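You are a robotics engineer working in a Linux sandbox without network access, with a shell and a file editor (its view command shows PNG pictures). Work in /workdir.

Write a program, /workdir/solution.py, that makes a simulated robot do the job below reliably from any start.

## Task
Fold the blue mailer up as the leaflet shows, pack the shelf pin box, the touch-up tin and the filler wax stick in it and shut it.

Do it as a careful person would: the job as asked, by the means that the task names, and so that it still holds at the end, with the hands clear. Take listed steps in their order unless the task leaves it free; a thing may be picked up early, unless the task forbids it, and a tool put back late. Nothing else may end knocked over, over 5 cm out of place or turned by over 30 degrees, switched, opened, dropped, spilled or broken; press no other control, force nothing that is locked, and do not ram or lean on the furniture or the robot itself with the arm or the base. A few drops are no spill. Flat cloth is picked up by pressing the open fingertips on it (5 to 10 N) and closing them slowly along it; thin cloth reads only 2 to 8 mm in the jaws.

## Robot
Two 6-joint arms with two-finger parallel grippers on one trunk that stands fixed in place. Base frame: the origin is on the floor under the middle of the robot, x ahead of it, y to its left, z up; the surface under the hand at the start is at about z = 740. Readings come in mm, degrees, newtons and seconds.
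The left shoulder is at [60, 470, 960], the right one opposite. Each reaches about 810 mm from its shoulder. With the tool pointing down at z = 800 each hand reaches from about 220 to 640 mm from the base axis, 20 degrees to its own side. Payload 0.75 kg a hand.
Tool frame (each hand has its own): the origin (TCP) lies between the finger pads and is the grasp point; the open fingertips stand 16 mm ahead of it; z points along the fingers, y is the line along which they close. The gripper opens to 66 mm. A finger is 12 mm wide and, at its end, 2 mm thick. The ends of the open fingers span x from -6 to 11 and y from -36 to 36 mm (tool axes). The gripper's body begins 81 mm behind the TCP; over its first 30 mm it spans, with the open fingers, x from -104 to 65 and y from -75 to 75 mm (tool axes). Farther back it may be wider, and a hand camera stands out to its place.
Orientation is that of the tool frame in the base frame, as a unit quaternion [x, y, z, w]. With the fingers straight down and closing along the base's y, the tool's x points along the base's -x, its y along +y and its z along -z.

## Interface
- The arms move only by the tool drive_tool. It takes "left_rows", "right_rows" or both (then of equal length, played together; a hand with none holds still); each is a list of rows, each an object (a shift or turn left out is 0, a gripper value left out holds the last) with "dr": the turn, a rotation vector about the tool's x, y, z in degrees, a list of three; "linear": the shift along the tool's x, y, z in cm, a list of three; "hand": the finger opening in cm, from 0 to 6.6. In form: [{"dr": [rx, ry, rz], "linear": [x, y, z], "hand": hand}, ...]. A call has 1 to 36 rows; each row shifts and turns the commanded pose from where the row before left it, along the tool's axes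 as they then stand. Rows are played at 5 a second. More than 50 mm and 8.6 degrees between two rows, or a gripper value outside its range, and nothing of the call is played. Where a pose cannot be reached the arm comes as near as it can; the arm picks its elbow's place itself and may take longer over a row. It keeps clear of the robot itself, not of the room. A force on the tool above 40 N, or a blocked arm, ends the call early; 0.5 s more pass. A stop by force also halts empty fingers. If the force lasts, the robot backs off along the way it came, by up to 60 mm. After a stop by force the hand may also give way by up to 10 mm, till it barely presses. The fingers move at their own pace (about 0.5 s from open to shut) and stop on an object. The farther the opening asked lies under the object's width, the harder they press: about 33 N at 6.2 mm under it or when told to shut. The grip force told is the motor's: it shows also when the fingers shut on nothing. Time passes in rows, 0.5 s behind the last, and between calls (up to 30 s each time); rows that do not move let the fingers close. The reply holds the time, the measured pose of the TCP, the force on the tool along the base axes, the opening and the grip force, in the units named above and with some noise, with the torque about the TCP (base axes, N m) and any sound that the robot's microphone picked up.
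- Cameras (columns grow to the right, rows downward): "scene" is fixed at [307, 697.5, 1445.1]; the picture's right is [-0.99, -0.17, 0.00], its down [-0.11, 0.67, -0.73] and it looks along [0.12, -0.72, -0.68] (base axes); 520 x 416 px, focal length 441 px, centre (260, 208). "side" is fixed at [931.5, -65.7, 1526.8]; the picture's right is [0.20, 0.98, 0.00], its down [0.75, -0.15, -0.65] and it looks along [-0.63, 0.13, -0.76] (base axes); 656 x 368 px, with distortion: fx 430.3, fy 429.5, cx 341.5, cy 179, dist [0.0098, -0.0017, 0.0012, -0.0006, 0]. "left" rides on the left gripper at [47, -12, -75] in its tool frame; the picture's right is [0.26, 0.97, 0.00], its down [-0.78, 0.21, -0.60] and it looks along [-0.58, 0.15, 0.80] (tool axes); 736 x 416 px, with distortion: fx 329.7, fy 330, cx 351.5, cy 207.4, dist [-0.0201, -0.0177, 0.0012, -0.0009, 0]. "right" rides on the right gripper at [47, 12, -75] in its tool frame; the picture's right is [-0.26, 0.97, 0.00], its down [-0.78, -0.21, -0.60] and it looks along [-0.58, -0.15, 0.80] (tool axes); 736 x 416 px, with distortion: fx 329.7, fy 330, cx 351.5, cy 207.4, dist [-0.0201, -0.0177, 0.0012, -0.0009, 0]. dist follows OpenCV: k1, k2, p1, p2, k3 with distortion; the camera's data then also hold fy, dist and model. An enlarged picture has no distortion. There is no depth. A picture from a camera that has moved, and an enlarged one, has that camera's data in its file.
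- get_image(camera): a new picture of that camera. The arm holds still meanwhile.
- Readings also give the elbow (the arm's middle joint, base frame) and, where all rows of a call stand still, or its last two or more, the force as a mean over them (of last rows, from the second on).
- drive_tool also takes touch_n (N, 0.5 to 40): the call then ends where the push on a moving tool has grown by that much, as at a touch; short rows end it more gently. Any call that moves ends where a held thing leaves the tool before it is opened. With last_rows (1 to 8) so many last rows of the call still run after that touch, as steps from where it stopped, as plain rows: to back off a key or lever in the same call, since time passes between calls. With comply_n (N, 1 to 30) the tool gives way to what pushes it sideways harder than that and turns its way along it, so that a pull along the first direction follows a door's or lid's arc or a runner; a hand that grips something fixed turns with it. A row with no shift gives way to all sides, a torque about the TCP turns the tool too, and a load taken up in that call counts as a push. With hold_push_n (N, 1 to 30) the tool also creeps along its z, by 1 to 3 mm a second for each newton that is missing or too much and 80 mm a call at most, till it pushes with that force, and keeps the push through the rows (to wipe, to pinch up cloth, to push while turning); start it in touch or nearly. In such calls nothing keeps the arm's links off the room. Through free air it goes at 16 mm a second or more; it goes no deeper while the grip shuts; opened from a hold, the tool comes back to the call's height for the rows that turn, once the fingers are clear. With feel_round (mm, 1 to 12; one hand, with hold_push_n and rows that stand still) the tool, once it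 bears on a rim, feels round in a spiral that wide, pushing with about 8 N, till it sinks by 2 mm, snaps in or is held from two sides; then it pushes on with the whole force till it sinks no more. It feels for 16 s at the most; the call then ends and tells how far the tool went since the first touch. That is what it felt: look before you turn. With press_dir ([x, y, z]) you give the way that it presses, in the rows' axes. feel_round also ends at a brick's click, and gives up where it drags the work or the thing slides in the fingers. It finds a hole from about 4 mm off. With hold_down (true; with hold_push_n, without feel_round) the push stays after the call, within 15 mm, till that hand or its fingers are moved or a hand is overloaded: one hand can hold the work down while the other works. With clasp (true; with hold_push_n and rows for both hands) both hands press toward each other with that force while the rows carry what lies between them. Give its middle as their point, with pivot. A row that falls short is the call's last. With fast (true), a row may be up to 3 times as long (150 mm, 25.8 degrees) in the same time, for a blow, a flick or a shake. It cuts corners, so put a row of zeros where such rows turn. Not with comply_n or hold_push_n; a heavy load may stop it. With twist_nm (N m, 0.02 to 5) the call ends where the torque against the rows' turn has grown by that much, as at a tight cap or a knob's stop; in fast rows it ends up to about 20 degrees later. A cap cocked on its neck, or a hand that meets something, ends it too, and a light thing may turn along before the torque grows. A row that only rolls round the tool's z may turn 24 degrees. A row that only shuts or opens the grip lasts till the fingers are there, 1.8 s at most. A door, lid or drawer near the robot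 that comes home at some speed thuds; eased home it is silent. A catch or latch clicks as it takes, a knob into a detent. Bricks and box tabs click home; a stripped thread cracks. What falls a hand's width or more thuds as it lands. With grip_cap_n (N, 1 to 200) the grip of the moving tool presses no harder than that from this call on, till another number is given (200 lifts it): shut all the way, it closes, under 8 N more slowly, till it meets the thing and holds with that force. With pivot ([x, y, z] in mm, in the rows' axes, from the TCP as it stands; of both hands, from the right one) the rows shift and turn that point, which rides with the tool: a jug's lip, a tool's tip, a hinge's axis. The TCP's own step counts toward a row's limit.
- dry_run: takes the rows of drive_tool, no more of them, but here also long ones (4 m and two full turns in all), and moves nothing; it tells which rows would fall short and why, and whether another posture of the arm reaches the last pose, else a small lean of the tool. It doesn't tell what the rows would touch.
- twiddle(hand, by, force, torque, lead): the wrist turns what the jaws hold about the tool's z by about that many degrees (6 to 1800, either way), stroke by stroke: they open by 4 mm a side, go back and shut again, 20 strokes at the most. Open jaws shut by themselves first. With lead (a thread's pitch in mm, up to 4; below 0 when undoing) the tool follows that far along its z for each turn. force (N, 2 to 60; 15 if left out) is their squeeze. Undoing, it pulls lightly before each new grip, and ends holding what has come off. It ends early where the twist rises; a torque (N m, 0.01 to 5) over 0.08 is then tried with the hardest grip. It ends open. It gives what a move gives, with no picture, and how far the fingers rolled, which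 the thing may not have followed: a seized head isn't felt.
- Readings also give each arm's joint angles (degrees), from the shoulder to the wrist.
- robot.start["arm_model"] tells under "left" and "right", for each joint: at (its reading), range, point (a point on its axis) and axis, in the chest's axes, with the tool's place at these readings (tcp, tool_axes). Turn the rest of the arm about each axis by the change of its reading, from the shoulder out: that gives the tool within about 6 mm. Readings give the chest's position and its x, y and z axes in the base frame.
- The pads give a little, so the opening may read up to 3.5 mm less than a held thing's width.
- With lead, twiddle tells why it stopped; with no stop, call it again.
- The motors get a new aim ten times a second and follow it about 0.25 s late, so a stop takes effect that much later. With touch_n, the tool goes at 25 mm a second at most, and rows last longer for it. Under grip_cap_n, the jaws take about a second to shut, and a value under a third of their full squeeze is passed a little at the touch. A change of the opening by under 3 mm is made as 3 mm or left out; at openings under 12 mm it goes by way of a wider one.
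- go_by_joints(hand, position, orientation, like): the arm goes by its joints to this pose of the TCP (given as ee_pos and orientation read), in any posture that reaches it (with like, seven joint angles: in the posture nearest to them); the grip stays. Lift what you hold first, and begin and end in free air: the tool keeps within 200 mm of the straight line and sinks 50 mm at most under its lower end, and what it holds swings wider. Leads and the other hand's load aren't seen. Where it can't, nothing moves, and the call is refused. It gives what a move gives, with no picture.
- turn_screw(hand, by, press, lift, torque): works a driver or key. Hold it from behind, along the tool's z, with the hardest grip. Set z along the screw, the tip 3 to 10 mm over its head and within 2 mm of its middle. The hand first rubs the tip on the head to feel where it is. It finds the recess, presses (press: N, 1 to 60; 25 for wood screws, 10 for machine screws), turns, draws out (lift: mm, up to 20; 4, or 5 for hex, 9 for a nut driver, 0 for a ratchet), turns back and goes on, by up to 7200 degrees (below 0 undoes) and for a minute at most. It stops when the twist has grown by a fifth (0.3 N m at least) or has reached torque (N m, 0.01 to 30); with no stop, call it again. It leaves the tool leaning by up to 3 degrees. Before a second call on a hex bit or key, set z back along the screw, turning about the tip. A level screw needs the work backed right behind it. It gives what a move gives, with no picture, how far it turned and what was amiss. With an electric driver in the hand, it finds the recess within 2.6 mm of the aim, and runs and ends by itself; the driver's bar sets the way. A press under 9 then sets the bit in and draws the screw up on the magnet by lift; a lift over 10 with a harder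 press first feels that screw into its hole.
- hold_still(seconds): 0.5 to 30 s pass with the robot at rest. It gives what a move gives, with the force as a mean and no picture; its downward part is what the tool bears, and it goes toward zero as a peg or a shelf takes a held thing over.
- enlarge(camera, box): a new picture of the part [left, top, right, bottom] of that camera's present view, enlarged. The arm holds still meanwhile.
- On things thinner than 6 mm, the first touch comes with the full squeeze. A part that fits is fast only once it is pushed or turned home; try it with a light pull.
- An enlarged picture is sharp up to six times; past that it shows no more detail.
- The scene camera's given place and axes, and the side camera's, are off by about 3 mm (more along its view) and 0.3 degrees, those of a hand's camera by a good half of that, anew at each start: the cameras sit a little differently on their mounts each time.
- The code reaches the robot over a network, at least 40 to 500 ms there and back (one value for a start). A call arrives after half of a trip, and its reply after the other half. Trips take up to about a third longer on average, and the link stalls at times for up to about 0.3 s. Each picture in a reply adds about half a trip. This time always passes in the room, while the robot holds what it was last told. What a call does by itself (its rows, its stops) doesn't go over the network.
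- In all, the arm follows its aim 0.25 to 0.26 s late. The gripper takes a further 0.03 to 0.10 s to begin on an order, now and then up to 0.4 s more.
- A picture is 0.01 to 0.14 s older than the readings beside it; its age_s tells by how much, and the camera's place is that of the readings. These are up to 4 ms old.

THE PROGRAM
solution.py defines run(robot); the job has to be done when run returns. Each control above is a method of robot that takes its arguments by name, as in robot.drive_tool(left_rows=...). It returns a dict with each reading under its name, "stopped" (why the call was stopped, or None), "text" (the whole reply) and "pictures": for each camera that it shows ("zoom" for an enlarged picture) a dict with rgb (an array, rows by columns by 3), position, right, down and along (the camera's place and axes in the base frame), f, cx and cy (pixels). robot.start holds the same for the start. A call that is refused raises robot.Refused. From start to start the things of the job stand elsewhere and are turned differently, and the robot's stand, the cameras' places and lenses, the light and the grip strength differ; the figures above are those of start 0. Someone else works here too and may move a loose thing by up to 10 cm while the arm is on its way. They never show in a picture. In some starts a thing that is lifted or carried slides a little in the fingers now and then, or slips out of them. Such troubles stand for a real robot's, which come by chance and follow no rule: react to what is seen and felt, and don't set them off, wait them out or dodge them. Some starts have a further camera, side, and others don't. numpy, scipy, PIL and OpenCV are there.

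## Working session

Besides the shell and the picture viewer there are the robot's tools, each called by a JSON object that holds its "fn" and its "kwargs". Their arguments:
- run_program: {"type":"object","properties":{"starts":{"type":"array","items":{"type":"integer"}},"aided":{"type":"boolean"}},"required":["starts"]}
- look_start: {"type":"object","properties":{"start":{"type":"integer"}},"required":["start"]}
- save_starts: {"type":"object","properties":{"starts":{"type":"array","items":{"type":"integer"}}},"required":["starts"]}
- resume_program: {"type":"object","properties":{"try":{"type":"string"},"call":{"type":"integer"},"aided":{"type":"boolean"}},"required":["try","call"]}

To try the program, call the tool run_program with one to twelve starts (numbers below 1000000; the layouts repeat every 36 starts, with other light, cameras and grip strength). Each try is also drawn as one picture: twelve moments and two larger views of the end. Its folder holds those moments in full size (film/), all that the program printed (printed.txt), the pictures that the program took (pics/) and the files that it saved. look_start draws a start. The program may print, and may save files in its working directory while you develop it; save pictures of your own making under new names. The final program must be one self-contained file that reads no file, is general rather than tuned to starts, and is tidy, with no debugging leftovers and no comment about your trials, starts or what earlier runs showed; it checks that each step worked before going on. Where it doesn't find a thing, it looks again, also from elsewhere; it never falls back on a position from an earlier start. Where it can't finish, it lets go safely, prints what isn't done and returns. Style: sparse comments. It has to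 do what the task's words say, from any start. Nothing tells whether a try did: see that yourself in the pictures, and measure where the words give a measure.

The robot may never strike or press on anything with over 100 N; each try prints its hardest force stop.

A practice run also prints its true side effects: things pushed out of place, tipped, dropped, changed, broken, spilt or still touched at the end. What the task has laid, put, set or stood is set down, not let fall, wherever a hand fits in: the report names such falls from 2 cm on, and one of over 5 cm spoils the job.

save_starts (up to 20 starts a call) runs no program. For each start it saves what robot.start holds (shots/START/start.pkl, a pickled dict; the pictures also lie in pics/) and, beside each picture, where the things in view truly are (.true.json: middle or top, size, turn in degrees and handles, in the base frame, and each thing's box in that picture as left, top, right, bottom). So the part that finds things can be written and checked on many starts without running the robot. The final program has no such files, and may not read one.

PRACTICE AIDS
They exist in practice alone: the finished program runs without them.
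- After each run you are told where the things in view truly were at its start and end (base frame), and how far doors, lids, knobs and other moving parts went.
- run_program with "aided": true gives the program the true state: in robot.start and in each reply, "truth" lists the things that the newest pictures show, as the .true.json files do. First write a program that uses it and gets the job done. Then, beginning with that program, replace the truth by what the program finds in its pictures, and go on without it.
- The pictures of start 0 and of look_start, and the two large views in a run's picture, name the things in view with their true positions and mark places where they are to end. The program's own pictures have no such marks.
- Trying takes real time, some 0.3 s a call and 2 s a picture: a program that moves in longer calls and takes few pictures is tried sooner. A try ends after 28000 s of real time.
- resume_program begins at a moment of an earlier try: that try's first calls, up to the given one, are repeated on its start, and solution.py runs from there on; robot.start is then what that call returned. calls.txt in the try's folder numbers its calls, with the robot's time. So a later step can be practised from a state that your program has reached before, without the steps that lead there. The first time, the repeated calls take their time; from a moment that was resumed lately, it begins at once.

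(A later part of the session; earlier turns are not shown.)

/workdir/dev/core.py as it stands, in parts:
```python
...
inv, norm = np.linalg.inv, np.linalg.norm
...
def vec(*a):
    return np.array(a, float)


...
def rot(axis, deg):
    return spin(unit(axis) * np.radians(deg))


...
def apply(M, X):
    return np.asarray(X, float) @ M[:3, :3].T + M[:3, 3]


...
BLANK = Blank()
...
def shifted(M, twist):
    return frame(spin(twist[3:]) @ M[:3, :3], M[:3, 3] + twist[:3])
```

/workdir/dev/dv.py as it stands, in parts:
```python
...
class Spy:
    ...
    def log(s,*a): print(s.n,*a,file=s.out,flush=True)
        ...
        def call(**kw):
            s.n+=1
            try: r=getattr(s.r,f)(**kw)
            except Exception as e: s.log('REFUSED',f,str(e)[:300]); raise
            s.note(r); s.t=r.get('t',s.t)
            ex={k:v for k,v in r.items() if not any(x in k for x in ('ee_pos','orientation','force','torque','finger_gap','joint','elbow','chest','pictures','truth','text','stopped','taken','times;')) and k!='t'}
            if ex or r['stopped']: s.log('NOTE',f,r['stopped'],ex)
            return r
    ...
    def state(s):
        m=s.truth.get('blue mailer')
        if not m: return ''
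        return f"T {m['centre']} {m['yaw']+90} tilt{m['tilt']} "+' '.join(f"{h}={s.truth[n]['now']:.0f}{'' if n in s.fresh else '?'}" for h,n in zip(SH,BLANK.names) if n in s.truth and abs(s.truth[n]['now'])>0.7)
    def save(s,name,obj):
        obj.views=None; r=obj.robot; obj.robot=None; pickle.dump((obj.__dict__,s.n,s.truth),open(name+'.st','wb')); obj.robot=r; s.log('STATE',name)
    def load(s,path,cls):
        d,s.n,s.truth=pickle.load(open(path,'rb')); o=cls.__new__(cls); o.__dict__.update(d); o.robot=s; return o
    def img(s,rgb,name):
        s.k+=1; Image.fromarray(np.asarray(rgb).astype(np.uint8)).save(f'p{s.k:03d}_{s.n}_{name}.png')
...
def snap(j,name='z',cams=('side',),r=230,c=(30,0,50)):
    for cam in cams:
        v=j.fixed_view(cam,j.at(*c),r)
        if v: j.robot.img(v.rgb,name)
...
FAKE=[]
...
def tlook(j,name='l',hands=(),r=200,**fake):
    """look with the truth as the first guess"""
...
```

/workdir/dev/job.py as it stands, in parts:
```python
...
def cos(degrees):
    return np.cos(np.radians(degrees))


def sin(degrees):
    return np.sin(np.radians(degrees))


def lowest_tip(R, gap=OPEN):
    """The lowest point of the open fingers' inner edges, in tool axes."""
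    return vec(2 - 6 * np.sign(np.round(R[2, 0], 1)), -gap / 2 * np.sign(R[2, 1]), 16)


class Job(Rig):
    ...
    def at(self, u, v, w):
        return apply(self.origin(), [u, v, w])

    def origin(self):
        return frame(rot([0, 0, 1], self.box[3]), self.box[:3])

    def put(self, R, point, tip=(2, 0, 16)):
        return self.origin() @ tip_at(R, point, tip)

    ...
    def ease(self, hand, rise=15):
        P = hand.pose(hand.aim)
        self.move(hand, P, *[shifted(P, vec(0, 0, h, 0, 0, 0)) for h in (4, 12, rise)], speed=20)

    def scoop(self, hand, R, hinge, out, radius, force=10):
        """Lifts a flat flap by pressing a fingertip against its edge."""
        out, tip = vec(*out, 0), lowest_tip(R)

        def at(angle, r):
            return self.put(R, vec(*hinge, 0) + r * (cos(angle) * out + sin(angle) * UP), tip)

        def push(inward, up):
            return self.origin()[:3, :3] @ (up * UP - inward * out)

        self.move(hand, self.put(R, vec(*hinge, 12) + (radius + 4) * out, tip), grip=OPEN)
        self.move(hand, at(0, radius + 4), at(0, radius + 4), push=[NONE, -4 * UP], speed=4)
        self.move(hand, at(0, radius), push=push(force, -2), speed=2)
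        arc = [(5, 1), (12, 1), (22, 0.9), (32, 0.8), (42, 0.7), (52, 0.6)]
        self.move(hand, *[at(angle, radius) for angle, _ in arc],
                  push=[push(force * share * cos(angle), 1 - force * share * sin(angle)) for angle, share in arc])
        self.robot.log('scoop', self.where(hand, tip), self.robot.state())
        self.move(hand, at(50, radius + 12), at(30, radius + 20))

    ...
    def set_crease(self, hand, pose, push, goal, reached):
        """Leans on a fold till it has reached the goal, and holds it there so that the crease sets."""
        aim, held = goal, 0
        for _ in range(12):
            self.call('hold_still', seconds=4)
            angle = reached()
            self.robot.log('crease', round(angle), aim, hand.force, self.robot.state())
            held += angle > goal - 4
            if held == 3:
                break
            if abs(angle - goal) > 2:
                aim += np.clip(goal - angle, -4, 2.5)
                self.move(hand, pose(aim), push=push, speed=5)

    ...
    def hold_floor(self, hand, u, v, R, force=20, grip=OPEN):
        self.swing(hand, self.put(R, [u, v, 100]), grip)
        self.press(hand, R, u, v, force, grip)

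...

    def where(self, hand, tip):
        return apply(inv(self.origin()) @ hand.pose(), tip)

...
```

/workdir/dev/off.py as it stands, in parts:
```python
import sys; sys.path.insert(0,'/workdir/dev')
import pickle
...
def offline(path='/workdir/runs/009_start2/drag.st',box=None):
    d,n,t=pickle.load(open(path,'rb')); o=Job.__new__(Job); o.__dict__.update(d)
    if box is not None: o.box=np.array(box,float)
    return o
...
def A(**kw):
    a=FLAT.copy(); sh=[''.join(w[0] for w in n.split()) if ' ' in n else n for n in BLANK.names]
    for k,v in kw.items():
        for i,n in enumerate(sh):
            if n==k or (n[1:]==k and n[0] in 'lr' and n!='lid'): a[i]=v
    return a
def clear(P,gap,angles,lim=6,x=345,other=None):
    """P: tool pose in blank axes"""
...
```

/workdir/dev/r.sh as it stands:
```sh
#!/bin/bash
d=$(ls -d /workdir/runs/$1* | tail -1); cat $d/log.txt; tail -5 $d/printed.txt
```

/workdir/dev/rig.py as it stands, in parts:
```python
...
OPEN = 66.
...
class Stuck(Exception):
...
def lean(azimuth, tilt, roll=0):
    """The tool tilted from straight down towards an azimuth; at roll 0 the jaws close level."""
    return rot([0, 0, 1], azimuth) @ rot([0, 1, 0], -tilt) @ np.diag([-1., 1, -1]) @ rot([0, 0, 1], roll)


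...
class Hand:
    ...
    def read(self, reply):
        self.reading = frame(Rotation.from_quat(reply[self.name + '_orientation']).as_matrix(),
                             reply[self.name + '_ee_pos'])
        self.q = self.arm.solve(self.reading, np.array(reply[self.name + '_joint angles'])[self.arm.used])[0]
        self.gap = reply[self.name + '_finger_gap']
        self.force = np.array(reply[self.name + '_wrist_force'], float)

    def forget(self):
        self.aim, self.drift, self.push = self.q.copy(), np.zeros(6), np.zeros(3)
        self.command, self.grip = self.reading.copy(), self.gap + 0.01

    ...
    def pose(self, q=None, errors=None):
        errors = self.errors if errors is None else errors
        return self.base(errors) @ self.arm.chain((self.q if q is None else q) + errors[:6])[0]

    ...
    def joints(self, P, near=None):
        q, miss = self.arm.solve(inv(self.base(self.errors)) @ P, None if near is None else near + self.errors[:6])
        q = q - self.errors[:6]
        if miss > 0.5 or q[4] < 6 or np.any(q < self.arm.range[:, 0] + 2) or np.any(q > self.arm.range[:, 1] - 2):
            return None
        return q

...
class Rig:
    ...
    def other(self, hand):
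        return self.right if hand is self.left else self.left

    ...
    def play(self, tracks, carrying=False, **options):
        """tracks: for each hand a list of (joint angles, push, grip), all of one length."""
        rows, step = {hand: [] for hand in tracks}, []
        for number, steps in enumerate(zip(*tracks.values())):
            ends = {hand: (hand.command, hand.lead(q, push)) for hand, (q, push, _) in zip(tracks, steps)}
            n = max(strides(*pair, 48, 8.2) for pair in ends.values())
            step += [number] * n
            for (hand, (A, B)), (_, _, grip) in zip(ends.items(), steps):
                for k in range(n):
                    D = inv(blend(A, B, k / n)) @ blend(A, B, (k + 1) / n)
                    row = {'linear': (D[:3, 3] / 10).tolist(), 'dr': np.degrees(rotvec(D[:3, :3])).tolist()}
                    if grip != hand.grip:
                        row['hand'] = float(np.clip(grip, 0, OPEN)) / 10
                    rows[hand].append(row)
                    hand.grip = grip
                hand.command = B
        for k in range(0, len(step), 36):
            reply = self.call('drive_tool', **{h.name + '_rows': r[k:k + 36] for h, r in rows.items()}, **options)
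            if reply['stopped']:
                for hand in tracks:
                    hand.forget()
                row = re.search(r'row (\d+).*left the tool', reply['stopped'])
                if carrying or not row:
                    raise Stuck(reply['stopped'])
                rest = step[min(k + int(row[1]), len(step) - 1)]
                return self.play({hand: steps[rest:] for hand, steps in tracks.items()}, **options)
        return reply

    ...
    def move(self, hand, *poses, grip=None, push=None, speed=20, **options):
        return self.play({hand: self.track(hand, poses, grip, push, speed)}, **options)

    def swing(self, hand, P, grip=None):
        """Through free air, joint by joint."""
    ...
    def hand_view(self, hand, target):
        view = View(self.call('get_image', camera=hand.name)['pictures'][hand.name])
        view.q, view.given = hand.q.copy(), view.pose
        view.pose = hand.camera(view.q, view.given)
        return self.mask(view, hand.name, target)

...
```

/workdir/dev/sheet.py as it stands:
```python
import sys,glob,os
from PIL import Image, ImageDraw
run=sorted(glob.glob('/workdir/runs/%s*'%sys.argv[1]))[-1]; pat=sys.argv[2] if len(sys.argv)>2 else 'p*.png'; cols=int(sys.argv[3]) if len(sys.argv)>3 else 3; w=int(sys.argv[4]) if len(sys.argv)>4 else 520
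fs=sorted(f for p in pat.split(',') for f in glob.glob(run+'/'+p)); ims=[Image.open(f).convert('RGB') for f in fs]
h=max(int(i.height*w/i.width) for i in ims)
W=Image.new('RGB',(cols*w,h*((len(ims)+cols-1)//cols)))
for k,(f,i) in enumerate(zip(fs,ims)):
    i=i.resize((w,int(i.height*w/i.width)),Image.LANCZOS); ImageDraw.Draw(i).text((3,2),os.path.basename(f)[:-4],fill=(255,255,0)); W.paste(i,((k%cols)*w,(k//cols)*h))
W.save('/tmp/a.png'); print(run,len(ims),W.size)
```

{"fn": "resume_program", "kwargs": {"try": "028_start2", "call": 104, "aided": true}}

```text
start 2: the program ran to its end; ended at 457 s after 65 calls; force stops 0; side effects: none; picture: runs/029_start2/film.png
truly, at the start (base frame, mm): blue mailer middle [355.0, 51.0, 741.0], turned -98.0 degrees; shelf pin box middle [428.0, 408.0, 749.0], turned -58.0 degrees; blue mailer inside top [359.0, 51.0, 743.0], turned -98.0 degrees; touch-up tin middle [602.0, 251.0, 749.0], turned -122.0 degrees; filler wax stick middle [445.0, -258.0, 748.0], turned -22.0 degrees; blue mailer right outer wall middle [338.0, -71.0, 741.0], turned to -0.0 degrees (shut 90.0, open 0.0); blue mailer right wall top middle [333.0, -105.0, 741.0], turned to 0.0 degrees (shut 90.0, open 0.0); blue mailer right back ear middle [421.0, -73.0, 741.0], turned to 0.0 degrees (shut 90.0, open 0.0); blue mailer right front ear middle [257.0, -50.0, 741.0], turned to -0.0 degrees (shut 90.0, open 0.0); blue mailer right inner wall middle [328.0, -138.0, 741.0], turned to 0.0 degrees (shut 90.0, open 0.0); blue mailer left inner wall middle [381.0, 241.0, 741.0], turned to 0.0 degrees (shut 90.0, open 0.0); blue mailer back wall middle [439.0, 40.0, 741.0], turned to -0.0 degrees (shut 90.0, open 0.0); blue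 mailer left wall top middle [376.0, 208.0, 741.0], turned to 0.0 degrees (shut 90.0, open 0.0); blue mailer front wall middle [271.0, 63.0, 741.0], turned to 0.0 degrees (shut 90.0, open 0.0); blue mailer right lid wing middle [506.0, -75.0, 741.0], turned to 0.0 degrees (shut 90.0, open 0.0); blue mailer left outer wall middle [372.0, 174.0, 741.0], turned to -0.0 degrees (shut 90.0, open 0.0)
truly, at the end (base frame, mm): blue mailer middle [339.0, 6.0, 741.0], turned -93.0 degrees; shelf pin box middle [428.0, 408.0, 749.0], turned -58.0 degrees; blue mailer inside top [343.0, 6.0, 743.0], turned -93.0 degrees; touch-up tin middle [602.0, 251.0, 749.0], turned -122.0 degrees; filler wax stick middle [445.0, -258.0, 748.0], turned -22.0 degrees; blue mailer left front ear middle [305.0, 97.0, 776.0], turned to 94.1 degrees (shut 90.0, open 0.0); blue mailer front wall middle [277.0, 10.0, 771.0], turned to 74.4 degrees (shut 90.0, open 0.0); blue mailer left back ear middle [385.0, 92.0, 777.0], turned to 93.2 degrees (shut 90.0, open 0.0); blue mailer back wall middle [403.0, 3.0, 770.0], turned to 70.3 degrees (shut 90.0, open 0.0); blue mailer left outer wall middle [346.0, 130.0, 742.0], turned to 0.5 degrees (shut 90.0, open 0.0); blue mailer lid middle [463.0, -1.0, 815.0], turned to -52.2 degrees (shut 90.0, open 0.0); blue mailer left lid wing middle [467.0, 103.0, 821.0], turned to 14.8 degrees (shut 90.0, open 0.0); blue mailer left wall top middle [348.0, 164.0, 742.0], turned to 0.1 degrees (shut 90.0, open 0.0); blue mailer right front ear middle [264.0, -102.0, 768.0], turned to -15.6 degrees (shut 90.0, open 0.0); blue mailer left inner wall middle [350.0, 197.0, 742.0], turned to -0.1 degrees (shut 90.0, open 0.0); blue mailer right back ear middle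 [402.0, -110.0, 767.0], turned to -16.3 degrees (shut 90.0, open 0.0)
truly, parts that move: blue mailer right outer wall turns from 90 (shut) to 0 (open) degrees: -0 at the start, -0 to 0.4 on the way, -0 at the end; blue mailer right wall top turns from 90 (shut) to 0 (open) degrees: 0 at the start, 0 to 0.2 on the way, 0.1 at the end; blue mailer right back ear turns from 90 (shut) to 0 (open) degrees: 0 at the start, -16.3 to 0.8 on the way, -16.3 at the end; blue mailer right front ear turns from 90 (shut) to 0 (open) degrees: -0 at the start, -32.3 to -0 on the way, -15.6 at the end; blue mailer right inner wall turns from 90 (shut) to 0 (open) degrees: 0 at the start, 0 to 0.1 on the way, 0.1 at the end; blue mailer left inner wall turns from 90 (shut) to 0 (open) degrees: 0 at the start, -0.2 to 0 on the way, -0.1 at the end; blue mailer back wall turns from 90 (shut) to 0 (open) degrees: -0 at the start, -0.1 to 149.7 on the way, 70.3 at the end; blue mailer left wall top turns from 90 (shut) to 0 (open) degrees: 0 at the start, -0.2 to 0.1 on the way, 0.1 at the end
```

```bash
cd /workdir; dev/r.sh 029; python3 dev/sheet.py 029 'p*side.png' 3 600
```

```text
107 in 1.8 T [345.0, 5.0, 741.0] -3.0 tilt0 front=88 back=45 lfe=-16 lw=8 rfe=-16 rbe=1
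109 lid 2.0 [ 9.6 -3.8 -6. ] T [345.0, 5.0, 741.0] -3.0 tilt0 front=88 back=122 lid=-99 lfe=-16 lw=7 rfe=-16 rbe=1
112 free 1.8 [ 7.9 -3.8 -1.2] T [343.0, 6.0, 741.0] -4.0 tilt0 front=88 back=134 lid=-84 lfe=-16 lw=8 rfe=-16
114 crease 143 150 [ 6.4 -3.2  4.9] T [343.0, 6.0, 742.0] -3.0 tilt0 front=88 back=143 lid=-62 lfe=-16 lbe=-15 lw=8 rfe=-16
116 crease 149 152.5 [ 1.2  0.  12.1] T [343.0, 6.0, 741.0] -3.0 tilt0 front=88 back=148 lid=-68 lfe=-16 lbe=-28 lw=8 rfe=-16
117 crease 149 152.5 [ 1.7 -0.8 11.2] T [343.0, 6.0, 741.0] -3.0 tilt0 front=88 back=149 lid=-69 lfe=-16 lbe=-31 lw=8 rfe=-16
118 crease 150 152.5 [ 0.9 -0.2 11.6] T [343.0, 6.0, 741.0] -3.0 tilt0 front=88 back=150 lid=-69 lfe=-16 lbe=-34 lw=8 rfe=-16
123 LOOK back [340.5   8.3 740.   -3.4] 0.69 T [339.0, 6.0, 741.0] -3.0 tilt0 front=88 back=102? lid=-52 lfe=-16? lbe=-16 lw=15 rfe=-16 rbe=-16
123 STATE back
131 ear [-43.2  60.7  22. ] [-4.   4.1  2.8] T [339.0, 6.0, 741.0] -3.0 tilt0 front=74 back=82 lid=-52? lfe=157 lbe=-16 lw=15? rfe=-16 rbe=-16
132 held [-43.1  59.   21.9] [-0.8  1.9  1.4] T [339.0, 6.0, 741.0] -3.0 tilt0 front=74 back=82 lid=-52? lfe=157 lbe=-16 lw=15? rfe=-16 rbe=-16
136 LOOK ear [340.4   8.8 740.   -3.4] 0.88 T [339.0, 6.0, 741.0] -3.0 tilt0 front=74 back=82 lid=-52? lfe=94 lbe=-16 lw=15? rfe=-16 rbe=-16
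139 ear [43.8 61.2 25.9] [-6.   4.4  4.1] T [339.0, 6.0, 741.0] -3.0 tilt0 front=74 back=70 lid=-52 lfe=94 lbe=153 lw=15 rfe=-16 rbe=-16
140 held [45.5 59.4 25.6] [-1.9  3.2  3.6] T [339.0, 6.0, 741.0] -3.0 tilt0 front=74 back=70 lid=-52 lfe=94 lbe=156 lw=15 rfe=-16 rbe=-16
144 LOOK ear [340.2   8.7 740.   -3.4] 0.88 T [339.0, 6.0, 741.0] -3.0 tilt0 front=74 back=70 lid=-52? lfe=94 lbe=93 lw=15 rfe=-16 rbe=-16
146 STATE leftears
153 NOTE drive_tool None {'right hand out of reach, approached as far as the arm can': "row 1 (row 1: the arm would meet the robot's body; short by 7.0 mm and 1.0 degrees)"}
154 ear [ -51.3 -112.    74.4] [-4.5 -2.7  2.7] T [339.0, 6.0, 741.0] -3.0 tilt0 front=74 back=70 lid=-52? lfe=94 lbe=93 lw=15? rfe=-16 rbe=-16
155 held [ -51.2 -109.7   74.7] [-2.  -1.5  1.2] T [339.0, 6.0, 741.0] -3.0 tilt0 front=74 back=70 lid=-52? lfe=94 lbe=93 lw=15? rfe=-16 rbe=-16
159 LOOK ear [340.2   8.1 740.   -3.4] 0.87 T [339.0, 6.0, 741.0] -3.0 tilt0 front=74 back=70 lid=-52 lfe=94 lbe=93 lw=15? rfe=-16 rbe=-16?
162 ear [  46.9 -111.6   77.2] [-3.2 -3.5  2.9] T [339.0, 6.0, 741.0] -3.0 tilt0 front=74 back=70 lid=-52? lfe=94 lbe=93 lw=15? rfe=-16? rbe=-16
163 held [  47.8 -110.5   77. ] [-1.4 -1.2  1.5] T [339.0, 6.0, 741.0] -3.0 tilt0 front=74 back=70 lid=-52? lfe=94 lbe=93 lw=15? rfe=-16? rbe=-16
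167 LOOK ear [340.2   8.1 740.   -3.4] 0.88 T [339.0, 6.0, 741.0] -3.0 tilt0 front=74 back=70 lid=-52 lfe=94 lbe=93 lw=15? rfe=-16? rbe=-16?
169 STATE rightears
/workdir/runs/029_start2 5 (1800, 682)
```

View /tmp/a.png

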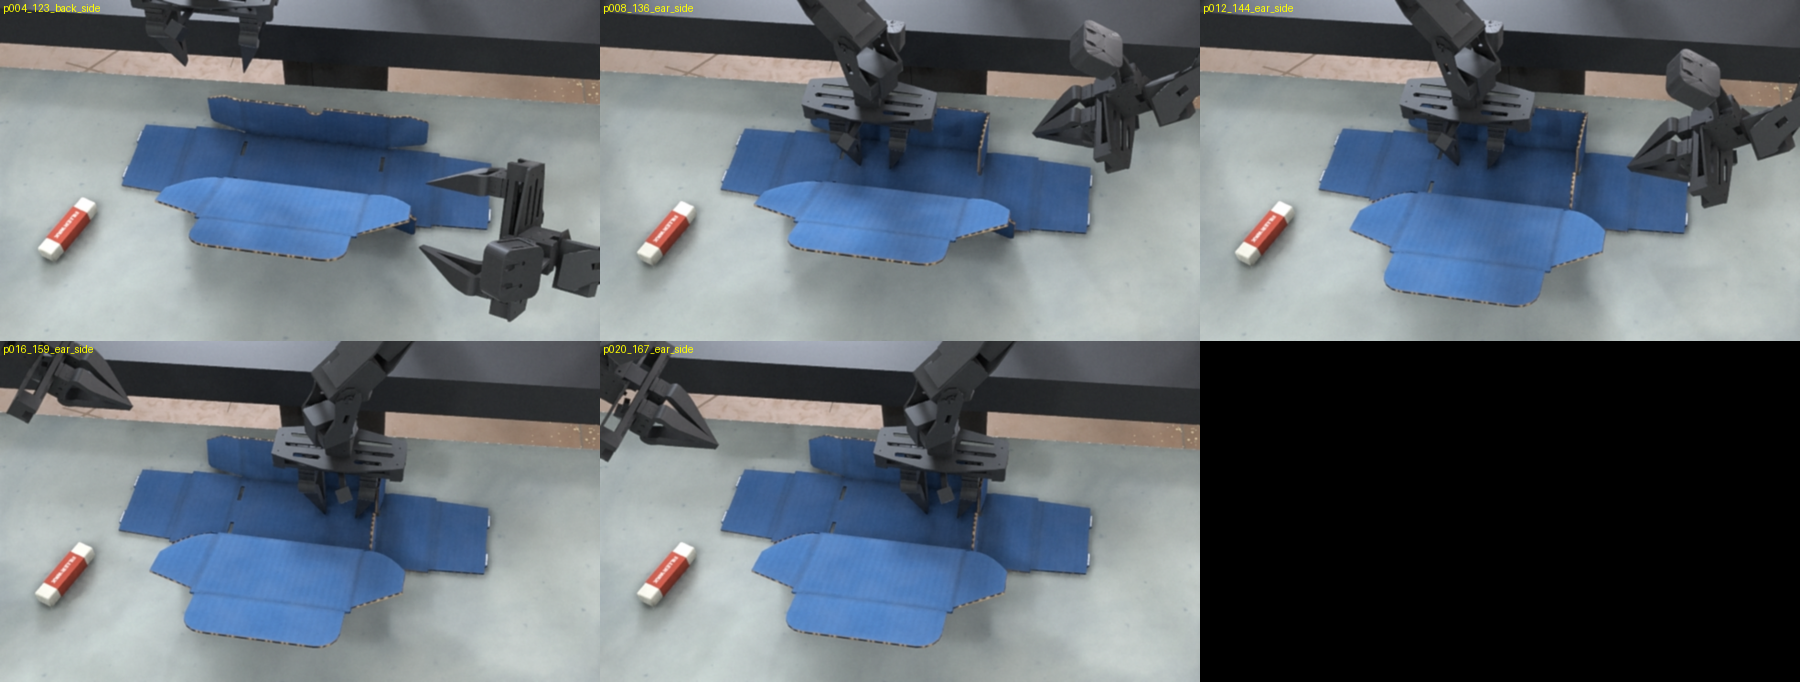

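```bash
cd /workdir
python3 - <<'E'
s=open('dev/rig.py').read()
s=s.replace("""            if reply['stopped']:
                for hand in tracks:
                    hand.forget()
                row = re.search(r'row (\\d+).*left the tool', reply['stopped'])
                if carrying or not row:
                    raise Stuck(reply['stopped'])""","""            why = reply['stopped'] or next((key for key in reply if 'out of reach' in key), None)
            if why:
                for hand in tracks:
                    hand.forget()
                row = re.search(r'row (\\d+).*left the tool', why)
                if carrying or not row:
                    raise Stuck(why)""")
open('dev/rig.py','w').write(s)
s=open('dev/job.py').read()
a=s.index("    def where")
s=s[:a]+'''    def roll_pose(self, hand, outer, rolled, tilt, gap=None):
        """The inner fingertip on a side's inner wall; without a gap given, the other one is on its outer wall."""
        s, turn = hand.sign, outer + rolled

        def way(angle):
            return vec(cos(angle), sin(angle))

        end = vec(93.3, 1.5) + 61 * way(outer) + 6.8 * way(outer + rolled / 2) + 59.6 * way(turn) + 1.5 * way(turn - 90)
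        tip = end - 18 * way(max(turn, 113 - tilt)) + 2 * way(-tilt) * np.interp(turn, [120, 180], [1, 0])
        gap = (95 - tip[0]) / cos(tilt) if gap is None else gap
        R = rot([0, 1, 0], -10) @ lean(-90 * s, tilt, -90 * s)
        return self.put(R, [2, s * tip[0], max(tip[1], 3)], (2, -s * gap / 2, 16)), gap

    def roll_side(self, hand):
        s, holder = hand.sign, self.other(hand)
        lift = [(8, 2, 42, 0), (18, 5, 42, 0), (35, 10, 42, 0), (55, 16, 42, 0), (72, 26, 38, 0), (86, 42, 30, 12),
                (90, 62, 22, 34), (90, 80, 18, 50), (90, 95, 15, None), (90, 110, 13, None)]
        poses, gaps = zip(*[self.roll_pose(hand, *stage) for stage in lift])
        aside = np.r_[self.origin()[:3, 1] * s, 0, 0, 0]
        self.move(hand, shifted(poses[0], 22 * aside + vec(0, 0, 15, 0, 0, 0)), shifted(poses[0], 18 * aside), grip=0)
        for k in range(0, 10, 2):
            self.move(hand, *poses[k:k + 2], grip=gaps[k:k + 2], speed=10)
            self.robot.log('roll', lift[k + 1], hand.gap, hand.force, self.robot.state())
        self.snap('over')
        self.ease(holder, 30)
        self.move(holder, shifted(holder.pose(holder.aim), vec(0, 0, 70, 0, 0, 0) - 30 * aside))
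        down = [(90, 120, 11), (90, 135, 9), (90, 150, 6), (90, 162, 4), (90, 172, 2), (90, 180, 0)]
        poses, gaps = zip(*[self.roll_pose(hand, *stage) for stage in down])
        for k in range(0, 6, 2):
            self.move(hand, *poses[k:k + 2], grip=gaps[k:k + 2], speed=6)
            self.robot.log('roll', down[k + 1], hand.gap, hand.force, self.robot.state())
        self.snap('down')
        self.move(hand, *[poses[-1]] * 5, grip=0)
        self.robot.log('squeeze', hand.gap, hand.force, self.heard, self.robot.state())
        self.move(hand, *[poses[-1]] * 3, grip=40)
        self.move(hand, shifted(poses[-1], vec(0, 0, 90, 0, 0, 0)))

    def crack_side(self, hand):
        s = hand.sign
        R = lean(-90 * s, 25, -90 * s)
        self.swing(hand, self.put(R, [0, s * 230, 70], lowest_tip(R)), OPEN)
        self.scoop(hand, R, (0, s * 112), (0, s), 108.7, 34)

'''+s[a:]
s=s.replace("def scoop(self, hand, R, hinge, out, radius, force=10):","def scoop(self, hand, R, hinge, out, radius, goal=52, force=10):")
s=s.replace("""        arc = [(5, 1), (12, 1), (22, 0.9), (32, 0.8), (42, 0.7), (52, 0.6)]
""","""        arc = list(zip(goal * vec(0.1, 0.23, 0.42, 0.62, 0.8, 1), (1, 1, 0.9, 0.8, 0.7, 0.6)))
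""")
s=s.replace("at(50, radius + 12), at(30, radius + 20))","at(goal - 2, radius + 14), at(0.6 * goal, radius + 26))")
open('dev/job.py','w').write(s)
s=open('dev/dv.py').read()
s+='''
import job
job.Job.snap=lambda j,name: None if FAKE else snap(j,name,cams=list(j.fixed),r=170,c=(10,30,40))
'''
open('dev/dv.py','w').write(s)
E
cat > /tmp/t.py <<'E'
import sys; sys.path.insert(0,'/workdir/dev')
from off import *
j=offline('/workdir/runs/028_start2/back.st',box=(360,0,740,0)); O=inv(j.origin())
for h in (j.left,j.right)[:1]:
  s=h.sign; H=j.put(lean(180,0),[0,-50*s,3]); q=None
  print(clear(O@H,10,A(front=90,back=90,lid=-50,fe=94,be=94),x=360))
  for st in [(8, 2, 42, 0), (18, 5, 42, 0), (35, 10, 42, 0), (55, 16, 42, 0), (72, 26, 38, 0), (86, 42, 30, 12),
                (90, 62, 22, 34), (90, 80, 18, 50), (90, 95, 15, None), (90, 110, 13, None),(90, 120, 11), (90, 135, 9), (90, 150, 6), (90, 162, 4), (90, 172, 2), (90, 180, 0)]:
        P,g=j.roll_pose(h,*st); q=h.joints(P,q)
        ang=A(front=90,back=90,lid=-50,fe=90,be=90)
        for n,a in (('outer',st[0]),('top',st[1]/2),('inner',st[1]/2)): ang[BLANK.index[h.name+' '+n]]=a
        print(st,round(g),apply(O@P,(2,-s*g/2,16)),apply(O@P,(2,s*g/2,16))[1:],q if q is None else q.round(),clear(O@P,g,ang,lim=4,x=360,other=(O@H,10)))
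E
python3 /tmp/t.py
```

```text
f+/table 3; f+/floor 0; f-/table 3; f-/floor 0
(8, 2, 42, 0) 0 [  2. 215.   3.] [215.   3.] [ 22.  31. 131. 103.  36. -77.] f+/table 1; f-/table 1; f-/left inner -1
(18, 5, 42, 0) 0 [  2.  208.8  26.3] [208.8  26.3] [ 23.  26. 131.  98.  35. -70.] f-/left inner -0
(35, 10, 42, 0) 0 [  2.  187.3  63.6] [187.3  63.6] [ 26.  20. 130.  90.  33. -56.] f-/left inner -0
(55, 16, 42, 0) 0 [  2.  147.8  95. ] [147.8  95. ] [ 32.  17. 125.  81.  30. -40.] f+/left inner 1; f-/left inner -0
(72, 26, 38, 0) 0 [  2.  110.  106.5] [110.  106.5] [ 39.  17. 118.  64.  26. -17.] f+/left inner 1; f-/left inner 0
(86, 42, 30, 12) 12 [  2.   72.6 101.7] [83.  95.8] [ 46.  21. 109.  35.  26.  17.] f+/left inner 3; f-/left inner 0
(90, 62, 22, 34) 34 [ 2.  54.6 88.8] [86.2 76.3] [ 49.  25. 102.  15.  30.  37.] f+/left inner 3; f-/left inner -1
(90, 80, 18, 50) 50 [ 2.  48.5 76.3] [96.1 61.1] [ 50.  28. 100.   8.  32.  44.] f+/left outer 0; f+/left top 1; f-/left inner -1; f-/other rail 17
(90, 95, 15, None) 50 [ 2.  46.7 65. ] [95.  52.2] [51. 30. 98.  4. 35. 49.] f+/left outer -1; f+/left top 3; f-/left inner -1; f-/other rail 12
(90, 110, 13, None) 48 [ 2.  48.1 53.6] [95.  42.9] [52. 32. 97.  1. 36. 51.] f+/left front ear 2; f+/left back ear 2; f+/left outer -0; f-/left inner -1; f-/other rail 11
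(90, 120, 11) 45 [ 2.  50.6 46.4] [95.  37.9] [53. 33. 96. -1. 37. 54.] f+/left front ear 2; f+/left back ear 2; f+/left outer -0; f-/left inner -1; f-/other rail 12; rail/other rail 17
(90, 135, 9) 39 [ 2.  56.5 36.7] [95.  30.7] [53. 34. 95. -3. 38. 56.] f+/left front ear 2; f+/left back ear 2; f+/left outer -1; f-/left inner -1; f-/other rail 16; rail/other rail 9
(90, 150, 6) 31 [ 2.  64.6 29. ] [95.  25.8] [54. 36. 94. -6. 41. 59.] f+/left front ear 2; f+/left back ear 2; f+/left outer -0; f-/left inner -0; rail/other rail -0
(90, 162, 4) 23 [ 2.  72.3 24.5] [95.  22.9] [54. 36. 93. -8. 43. 60.] f+/left front ear 2; f+/left back ear 2; f+/left outer -1; f-/left inner -0; rail/other rail -5
(90, 172, 2) 16 [ 2.  79.2 22. ] [95.  21.4] [54. 37. 92. -9. 45. 61.] f+/left front ear 2; f+/left back ear 2; f+/left outer -1; f-/left inner -1; rail/other rail -10
(90, 180, 0) 10 [ 2.  85.  20.9] [95.  20.9] [ 54.  38.  91. -10.  47.  63.] f+/left front ear 2; f+/left back ear 2; f+/left outer -1; f-/left front ear 2; f-/left back ear 2; f-/left inner -1; rail/other rail -12
```

```bash
cd /workdir; cat > solution.py <<'E'
import sys; sys.path.insert(0,'/workdir/dev')
from dv import *
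from job import *
def run(robot):
    spy=Spy(robot); j=spy.load('/workdir/runs/029_start2/leftears.st',Job)
    L,Rr=j.left,j.right
    j.hold_floor(Rr,0,-50,lean(180,0),grip=10)
    R=lean(-90,30,-90)
    j.swing(L,j.put(R,[-82,75,100]),0)
    j.move(L,j.put(R,[-82,75,40]))
    for u in (-66,-62,-58,-70,-56,-82):
        j.move(L,j.put(R,[u,75,40]),speed=5); j.call('hold_still',seconds=2); j.snap('w'); spy.log('wall',u,j.where(L,(2,0,16)),spy.state())
    j.move(L,j.put(R,[-82,100,110]))
    spy.save('wall',j)
    j.crack_side(L); tlook(j,'crack',[L])
    spy.save('crack',j)
    j.roll_side(L); tlook(j,'roll',[L])
    spy.save('roll',j)
E
python3 dev/fake.py
```

```text
right [  55.   31.   75.    3.   54. -121.] [  58.   45.   84.    3.   68. -118.] step 2.9
left [ 16. -12.  92. -10.  23. -78.] [ 55.  35. 133.  98.  74.  60.] step 24.2
```

{"fn": "resume_program", "kwargs": {"try": "029_start2", "call": 146, "aided": true}}

```text
start 2: the program ran to its end; ended at 453 s after 60 calls; force stops 0; side effects: none; picture: runs/030_start2/film.png
truly, at the start (base frame, mm): blue mailer middle [355.0, 51.0, 741.0], turned -98.0 degrees; shelf pin box middle [428.0, 408.0, 749.0], turned -58.0 degrees; blue mailer inside top [359.0, 51.0, 743.0], turned -98.0 degrees; touch-up tin middle [602.0, 251.0, 749.0], turned -122.0 degrees; filler wax stick middle [445.0, -258.0, 748.0], turned -22.0 degrees; blue mailer right outer wall middle [338.0, -71.0, 741.0], turned to -0.0 degrees (shut 90.0, open 0.0); blue mailer right wall top middle [333.0, -105.0, 741.0], turned to 0.0 degrees (shut 90.0, open 0.0); blue mailer right back ear middle [421.0, -73.0, 741.0], turned to 0.0 degrees (shut 90.0, open 0.0); blue mailer right front ear middle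 [257.0, -50.0, 741.0], turned to -0.0 degrees (shut 90.0, open 0.0); blue mailer right inner wall middle [328.0, -138.0, 741.0], turned to 0.0 degrees (shut 90.0, open 0.0); blue mailer left inner wall middle [381.0, 241.0, 741.0], turned to 0.0 degrees (shut 90.0, open 0.0); blue mailer back wall middle [439.0, 40.0, 741.0], turned to -0.0 degrees (shut 90.0, open 0.0); blue mailer left wall top middle [376.0, 208.0, 741.0], turned to 0.0 degrees (shut 90.0, open 0.0); blue mailer front wall middle [271.0, 63.0, 741.0], turned to 0.0 degrees (shut 90.0, open 0.0); blue mailer right lid wing middle [506.0, -75.0, 741.0], turned to 0.0 degrees (shut 90.0, open 0.0); blue mailer left outer wall middle [372.0, 174.0, 741.0], turned to -0.0 degrees (shut 90.0, open 0.0)
truly, at the end (base frame, mm): blue mailer middle [341.0, 4.0, 741.0], turned -95.0 degrees; shelf pin box middle [428.0, 408.0, 749.0], turned -58.0 degrees; blue mailer inside top [345.0, 4.0, 743.0], turned -95.0 degrees; touch-up tin middle [602.0, 251.0, 749.0], turned -122.0 degrees; filler wax stick middle [445.0, -258.0, 748.0], turned -22.0 degrees; blue mailer left back ear middle [389.0, 89.0, 777.0], turned to 93.2 degrees (shut 90.0, open 0.0); blue mailer left front ear middle [317.0, 96.0, 771.0], turned to 91.6 degrees (shut 90.0, open 0.0); blue mailer right front ear middle [271.0, -103.0, 770.0], turned to -15.6 degrees (shut 90.0, open 0.0); blue mailer right back ear middle [402.0, -114.0, 767.0], turned to -16.3 degrees (shut 90.0, open 0.0); blue mailer right outer wall middle [331.0, -119.0, 742.0], turned to 0.0 degrees (shut 90.0, open 0.0); blue mailer front wall middle [286.0, 9.0, 772.0], turned to 88.3 degrees (shut 90.0, open 0.0); blue mailer left outer wall middle [351.0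, 128.0, 742.0], turned to 0.3 degrees (shut 90.0, open 0.0); blue mailer left lid wing middle [471.0, 98.0, 821.0], turned to 14.8 degrees (shut 90.0, open 0.0); blue mailer right lid wing middle [457.0, -110.0, 816.0], turned to 0.5 degrees (shut 90.0, open 0.0); blue mailer back wall middle [405.0, -1.0, 770.0], turned to 70.4 degrees (shut 90.0, open 0.0); blue mailer right wall top middle [328.0, -153.0, 742.0], turned to 0.1 degrees (shut 90.0, open 0.0)
truly, parts that move: blue mailer right outer wall turns from 90 (shut) to 0 (open) degrees: -0 at the start, -0 to -0 on the way, 0 at the end; blue mailer right wall top turns from 90 (shut) to 0 (open) degrees: 0 at the start, 0 to 0.1 on the way, 0.1 at the end; blue mailer right back ear turns from 90 (shut) to 0 (open) degrees: 0 at the start, -16.3 to 0.8 on the way, -16.3 at the end; blue mailer right front ear turns from 90 (shut) to 0 (open) degrees: -0 at the start, -15.6 to -0 on the way, -15.6 at the end; blue mailer right inner wall turns from 90 (shut) to 0 (open) degrees: 0 at the start, 0 to 0.1 on the way, 0.1 at the end; blue mailer left inner wall turns from 90 (shut) to 0 (open) degrees: 0 at the start, -0.1 to 0 on the way, -0 at the end; blue mailer back wall turns from 90 (shut) to 0 (open) degrees: -0 at the start, -0 to 149.7 on the way, 70.4 at the end; blue mailer left wall top turns from 90 (shut) to 0 (open) degrees: 0 at the start, -0.2 to 0.1 on the way, -0.2 at the end
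```

```bash
cd /workdir; dev/r.sh 030; python3 dev/sheet.py 030 'p*[krnl]*.png' 5 380; ls runs/030*
```

```text
155 wall -66 [-66.6  75.2  41.1] T [339.0, 6.0, 741.0] -3.0 tilt0 front=92 back=70 lid=-52? lfe=94 lbe=93 lw=15? rfe=-16 rbe=-16
159 wall -62 [-65.5  74.7  40.9] T [339.0, 6.0, 741.0] -3.0 tilt0 front=93 back=70 lid=-52? lfe=94 lbe=93 lw=15? rfe=-16 rbe=-16
163 wall -58 [-64.2  74.7  41.1] T [340.0, 5.0, 741.0] -4.0 tilt0 front=93 back=70 lid=-52? lfe=94 lbe=93 lw=15? rfe=-16 rbe=-16
167 wall -70 [-71.   76.5  38.7] T [340.0, 5.0, 741.0] -4.0 tilt0 front=88 back=70 lid=-52? lfe=94 lbe=93 lw=15? rfe=-16 rbe=-16
171 wall -56 [-62.5  75.   41.1] T [341.0, 5.0, 741.0] -4.0 tilt0 front=93 back=70 lid=-52? lfe=94 lbe=93 lw=15? rfe=-16 rbe=-16
175 wall -82 [-83.7  76.3  38.8] T [341.0, 5.0, 741.0] -4.0 tilt0 front=88 back=70 lid=-52? lfe=94 lbe=93 lw=15? rfe=-16 rbe=-16
176 STATE wall
181 scoop [ -3.1 199.3  59. ] T [341.0, 5.0, 741.0] -4.0 tilt0 front=88 back=70 lid=-52? lfe=94 lbe=93 lw=15? rfe=-16 rbe=-16
185 LOOK crack [341.9   7.  740.   -4.5] 0.89 T [341.0, 5.0, 741.0] -4.0 tilt0 front=88 back=70 lid=-52? lfe=94 lbe=93? lw=15? rfe=-16 rbe=-16
185 STATE crack
187 roll (18, 5, 42, 0) 0.0 [ 5.6 -1.5 -5.1] T [341.0, 5.0, 741.0] -5.0 tilt0 front=88 back=70 lid=-52? lfe=94 lbe=93 lw=15? rfe=-16 rbe=-16
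188 roll (55, 16, 42, 0) 0.0 [-0.3  0.8 -4.2] T [341.0, 5.0, 741.0] -5.0 tilt0 front=88 back=70 lid=-52? lfe=94 lbe=93 lw=15? rfe=-16 rbe=-16
189 roll (86, 42, 30, 12) 12.1 [-4.5  4.9  0.2] T [341.0, 5.0, 741.0] -5.0 tilt0 front=88 back=70 lid=-52? lfe=94 lbe=93 lw=15 rfe=-16 rbe=-16
190 roll (90, 80, 18, 50) 49.5 [-5.5  6.2  0.9] T [341.0, 5.0, 741.0] -5.0 tilt0 front=88 back=70 lid=-52? lfe=94 lbe=93 lw=15 rfe=-16 rbe=-16
191 roll (90, 110, 13, None) 49.5 [-4.2  6.   0.7] T [341.0, 5.0, 741.0] -5.0 tilt0 front=88 back=70 lid=-52? lfe=94 lbe=93 lw=15 rfe=-16 rbe=-16
196 roll (90, 135, 9) 38.5 [-4.6  6.6  1.4] T [341.0, 5.0, 741.0] -5.0 tilt0 front=88 back=70 lid=-52? lfe=94 lbe=93 lw=15 rfe=-16 rbe=-16
197 roll (90, 162, 4) 22.7 [-4.8  7.6  1.5] T [341.0, 5.0, 741.0] -5.0 tilt0 front=88 back=70 lid=-52? lfe=94 lbe=93 lw=15 rfe=-16 rbe=-16
198 roll (90, 180, 0) 9.2 [-5.5  7.7  1.4] T [341.0, 5.0, 741.0] -5.0 tilt0 front=88 back=70 lid=-52? lfe=94 lbe=93 lw=15 rfe=-16 rbe=-16
201 squeeze 1.8 [-2.3  5.1  2.1]  T [341.0, 5.0, 741.0] -5.0 tilt0 front=88 back=70 lid=-52? lfe=91 lbe=93 lw=15 rfe=-16 rbe=-16
206 LOOK roll [341.5   6.7 740.   -4.6] 0.92 T [341.0, 4.0, 741.0] -5.0 tilt0 front=88 back=70 lid=-52? lfe=92 lbe=93 lw=15 rfe=-16 rbe=-16
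206 STATE roll
/workdir/runs/030_start2 10 (1900, 608)
calls.txt
crack.st
film
film.png
log.txt
p001_154_w.png
p002_155_w.png
p003_158_w.png
p004_159_w.png
p005_162_w.png
p006_163_w.png
p007_166_w.png
p008_167_w.png
p009_170_w.png
p010_171_w.png
p011_174_w.png
p012_175_w.png
p014_185_crack_left.png
p015_185_crack_scene.png
p016_185_crack_side.png
p017_192_over.png
p018_193_over.png
p019_199_down.png
p020_200_down.png
p022_206_roll_left.png
p023_206_roll_scene.png
p024_206_roll_side.png
pics
printed.txt
roll.st
solution.py
v013_crack.pkl
v021_roll.pkl
wall.st
```

```bash
cd /workdir; cat > solution.py <<'E'
import sys; sys.path.insert(0,'/workdir/dev')
from dv import *
from job import *
def run(robot):
    spy=Spy(robot); j=spy.load('/workdir/runs/030_start2/wall.st',Job)
    L,Rr=j.left,j.right
    tlook(j,'a')
    R=lean(-90,25,-90); tip=lowest_tip(R); ax=j.origin()[:3,:3]
    j.swing(L,j.put(R,[0,230,70],tip),OPEN)
    def step(v,w,f,speed=4):
        j.move(L,j.put(R,[0,v,w],tip),push=ax@vec(*f),speed=speed); spy.log(v,w,f,j.where(L,tip),L.force,spy.state())
    step(226,12,(0,0,0),20); step(226,0,(0,0,-4)); snap(j,'land',cams=('side','scene'),r=45,c=(0,222,10)); spy.img(j.hand_view(L,j.at(0,0,0)).rgb,'hand')
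    step(220.7,0,(0,-10,-2),2); snap(j,'push',cams=('side','scene'),r=45,c=(0,222,10)); spy.img(j.hand_view(L,j.at(0,0,0)).rgb,'hand')
    step(220.5,6,(0,-10,0)); snap(j,'up',cams=('side','scene'),r=45,c=(0,222,10)); spy.img(j.hand_view(L,j.at(0,0,0)).rgb,'hand')
E
python3 dev/fake.py 2>&1 | tail -3
```

```text
FAIL KeyError('pictures')
   solution.py 12 step(226,12,(0,0,0),20); step(226,0,(0,0,-4)); snap(j,'land',cams=('side','scene'),r=45,c=(0,222,10)); spy.img(j.hand_view(L,j.at(
left [ 29.  11. 120.  38.  31. -15.] [ 45.  26. 123.  50.  40.  10.] step 3.9
```

{"fn": "resume_program", "kwargs": {"try": "030_start2", "call": 176, "aided": true}}

```text
start 2: the program ran to its end; ended at 428 s after 16 calls; force stops 0; side effects: sp box is still touched; sp box left inner is still touched; picture: runs/031_start2/film.png
truly, at the start (base frame, mm): blue mailer middle [355.0, 51.0, 741.0], turned -98.0 degrees; shelf pin box middle [428.0, 408.0, 749.0], turned -58.0 degrees; blue mailer inside top [359.0, 51.0, 743.0], turned -98.0 degrees; touch-up tin middle [602.0, 251.0, 749.0], turned -122.0 degrees; filler wax stick middle [445.0, -258.0, 748.0], turned -22.0 degrees; blue mailer right outer wall middle [338.0, -71.0, 741.0], turned to -0.0 degrees (shut 90.0, open 0.0); blue mailer right wall top middle [333.0, -105.0, 741.0], turned to 0.0 degrees (shut 90.0, open 0.0); blue mailer right back ear middle [421.0, -73.0, 741.0], turned to 0.0 degrees (shut 90.0, open 0.0); blue mailer right front ear middle [257.0, -50.0, 741.0], turned to -0.0 degrees (shut 90.0, open 0.0); blue mailer right inner wall middle [328.0, -138.0, 741.0], turned to 0.0 degrees (shut 90.0, open 0.0); blue mailer left inner wall middle [381.0, 241.0, 741.0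], turned to 0.0 degrees (shut 90.0, open 0.0); blue mailer back wall middle [439.0, 40.0, 741.0], turned to -0.0 degrees (shut 90.0, open 0.0); blue mailer left wall top middle [376.0, 208.0, 741.0], turned to 0.0 degrees (shut 90.0, open 0.0); blue mailer front wall middle [271.0, 63.0, 741.0], turned to 0.0 degrees (shut 90.0, open 0.0); blue mailer right lid wing middle [506.0, -75.0, 741.0], turned to 0.0 degrees (shut 90.0, open 0.0); blue mailer left outer wall middle [372.0, 174.0, 741.0], turned to -0.0 degrees (shut 90.0, open 0.0)
truly, at the end (base frame, mm): blue mailer middle [341.0, 4.0, 741.0], turned -95.0 degrees; shelf pin box middle [428.0, 408.0, 749.0], turned -58.0 degrees; blue mailer inside top [345.0, 4.0, 743.0], turned -95.0 degrees; touch-up tin middle [602.0, 251.0, 749.0], turned -122.0 degrees; filler wax stick middle [445.0, -258.0, 748.0], turned -22.0 degrees; blue mailer left inner wall middle [356.0, 195.0, 745.0], turned to 0.4 degrees (shut 90.0, open 0.0); blue mailer left wall top middle [354.0, 162.0, 743.0], turned to 0.6 degrees (shut 90.0, open 0.0); blue mailer right outer wall middle [331.0, -119.0, 742.0], turned to 0.0 degrees (shut 90.0, open 0.0); blue mailer front wall middle [286.0, 9.0, 772.0], turned to 88.5 degrees (shut 90.0, open 0.0); blue mailer left outer wall middle [351.0, 128.0, 742.0], turned to 1.5 degrees (shut 90.0, open 0.0); blue mailer back wall middle [405.0, -1.0, 770.0], turned to 70.4 degrees (shut 90.0, open 0.0); blue mailer right front ear middle [271.0, -103.0, 770.0], turned to -15.6 degrees (shut 90.0, open 0.0); blue mailer right back ear middle [401.0, -114.0, 767.0], turned to -16.3 degrees (shut 90.0, open 0.0); blue mailer right wall top middle [328.0, -153.0, 742.0], turned to 0.1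 degrees (shut 90.0, open 0.0); blue mailer left front ear middle [317.0, 95.0, 771.0], turned to 94.0 degrees (shut 90.0, open 0.0); blue mailer left back ear middle [389.0, 89.0, 777.0], turned to 93.2 degrees (shut 90.0, open 0.0)
truly, parts that move: blue mailer right outer wall turns from 90 (shut) to 0 (open) degrees: -0 at the start, -0 to -0 on the way, 0 at the end; blue mailer right wall top turns from 90 (shut) to 0 (open) degrees: 0 at the start, 0 to 0.1 on the way, 0.1 at the end; blue mailer right back ear turns from 90 (shut) to 0 (open) degrees: 0 at the start, -16.3 to 0 on the way, -16.3 at the end; blue mailer right front ear turns from 90 (shut) to 0 (open) degrees: -0 at the start, -15.6 to -0 on the way, -15.6 at the end; blue mailer right inner wall turns from 90 (shut) to 0 (open) degrees: 0 at the start, 0 to 0.1 on the way, 0.1 at the end; blue mailer left inner wall turns from 90 (shut) to 0 (open) degrees: 0 at the start, -0.1 to 0.4 on the way, 0.4 at the end; blue mailer back wall turns from 90 (shut) to 0 (open) degrees: -0 at the start, -0 to 70.4 on the way, 70.4 at the end; blue mailer left wall top turns from 90 (shut) to 0 (open) degrees: 0 at the start, 0 to 0.6 on the way, 0.6 at the end
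```

```bash
cd /workdir; dev/r.sh 031; python3 dev/sheet.py 031 'p*[dhp].png' 3 560
```

```text
178 LOOK a [341.7   7.  740.   -4.5] 0.92 T [341.0, 5.0, 741.0] -4.0 tilt0 front=88 back=70 lid=-52 lfe=94 lbe=93 lw=15? rfe=-16 rbe=-16
180 226 12 (0, 0, 0) [ -0.5 226.8  14.3] [2.9 0.2 2.2] T [341.0, 5.0, 741.0] -5.0 tilt0 front=88 back=70 lid=-52? lfe=94 lbe=93 lw=15? rfe=-16 rbe=-16
181 226 0 (0, 0, -4) [ -3.5 228.1  -0.8] [0.  2.2 7.6] T [341.0, 5.0, 741.0] -5.0 tilt0 front=88 back=70 lid=-52? lfe=94 lbe=93 lw=15? rfe=-16 rbe=-16
185 220.7 0 (0, -10, -2) [ -2.8 220.6  -0.3] [-7.2 14.   2.6] T [341.0, 5.0, 741.0] -5.0 tilt0 front=88 back=70 lid=-52? lfe=94 lbe=93 lw=15? rfe=-16 rbe=-16
189 220.5 6 (0, -10, 0) [ -2.3 220.    3.2] [-1.3 12.  -5.6] T [341.0, 4.0, 741.0] -5.0 tilt0 front=88 back=70 lid=-52? lfe=94 lbe=93 lw=15? lo=2 rfe=-16 rbe=-16
/workdir/runs/031_start2 9 (1680, 1344)
```

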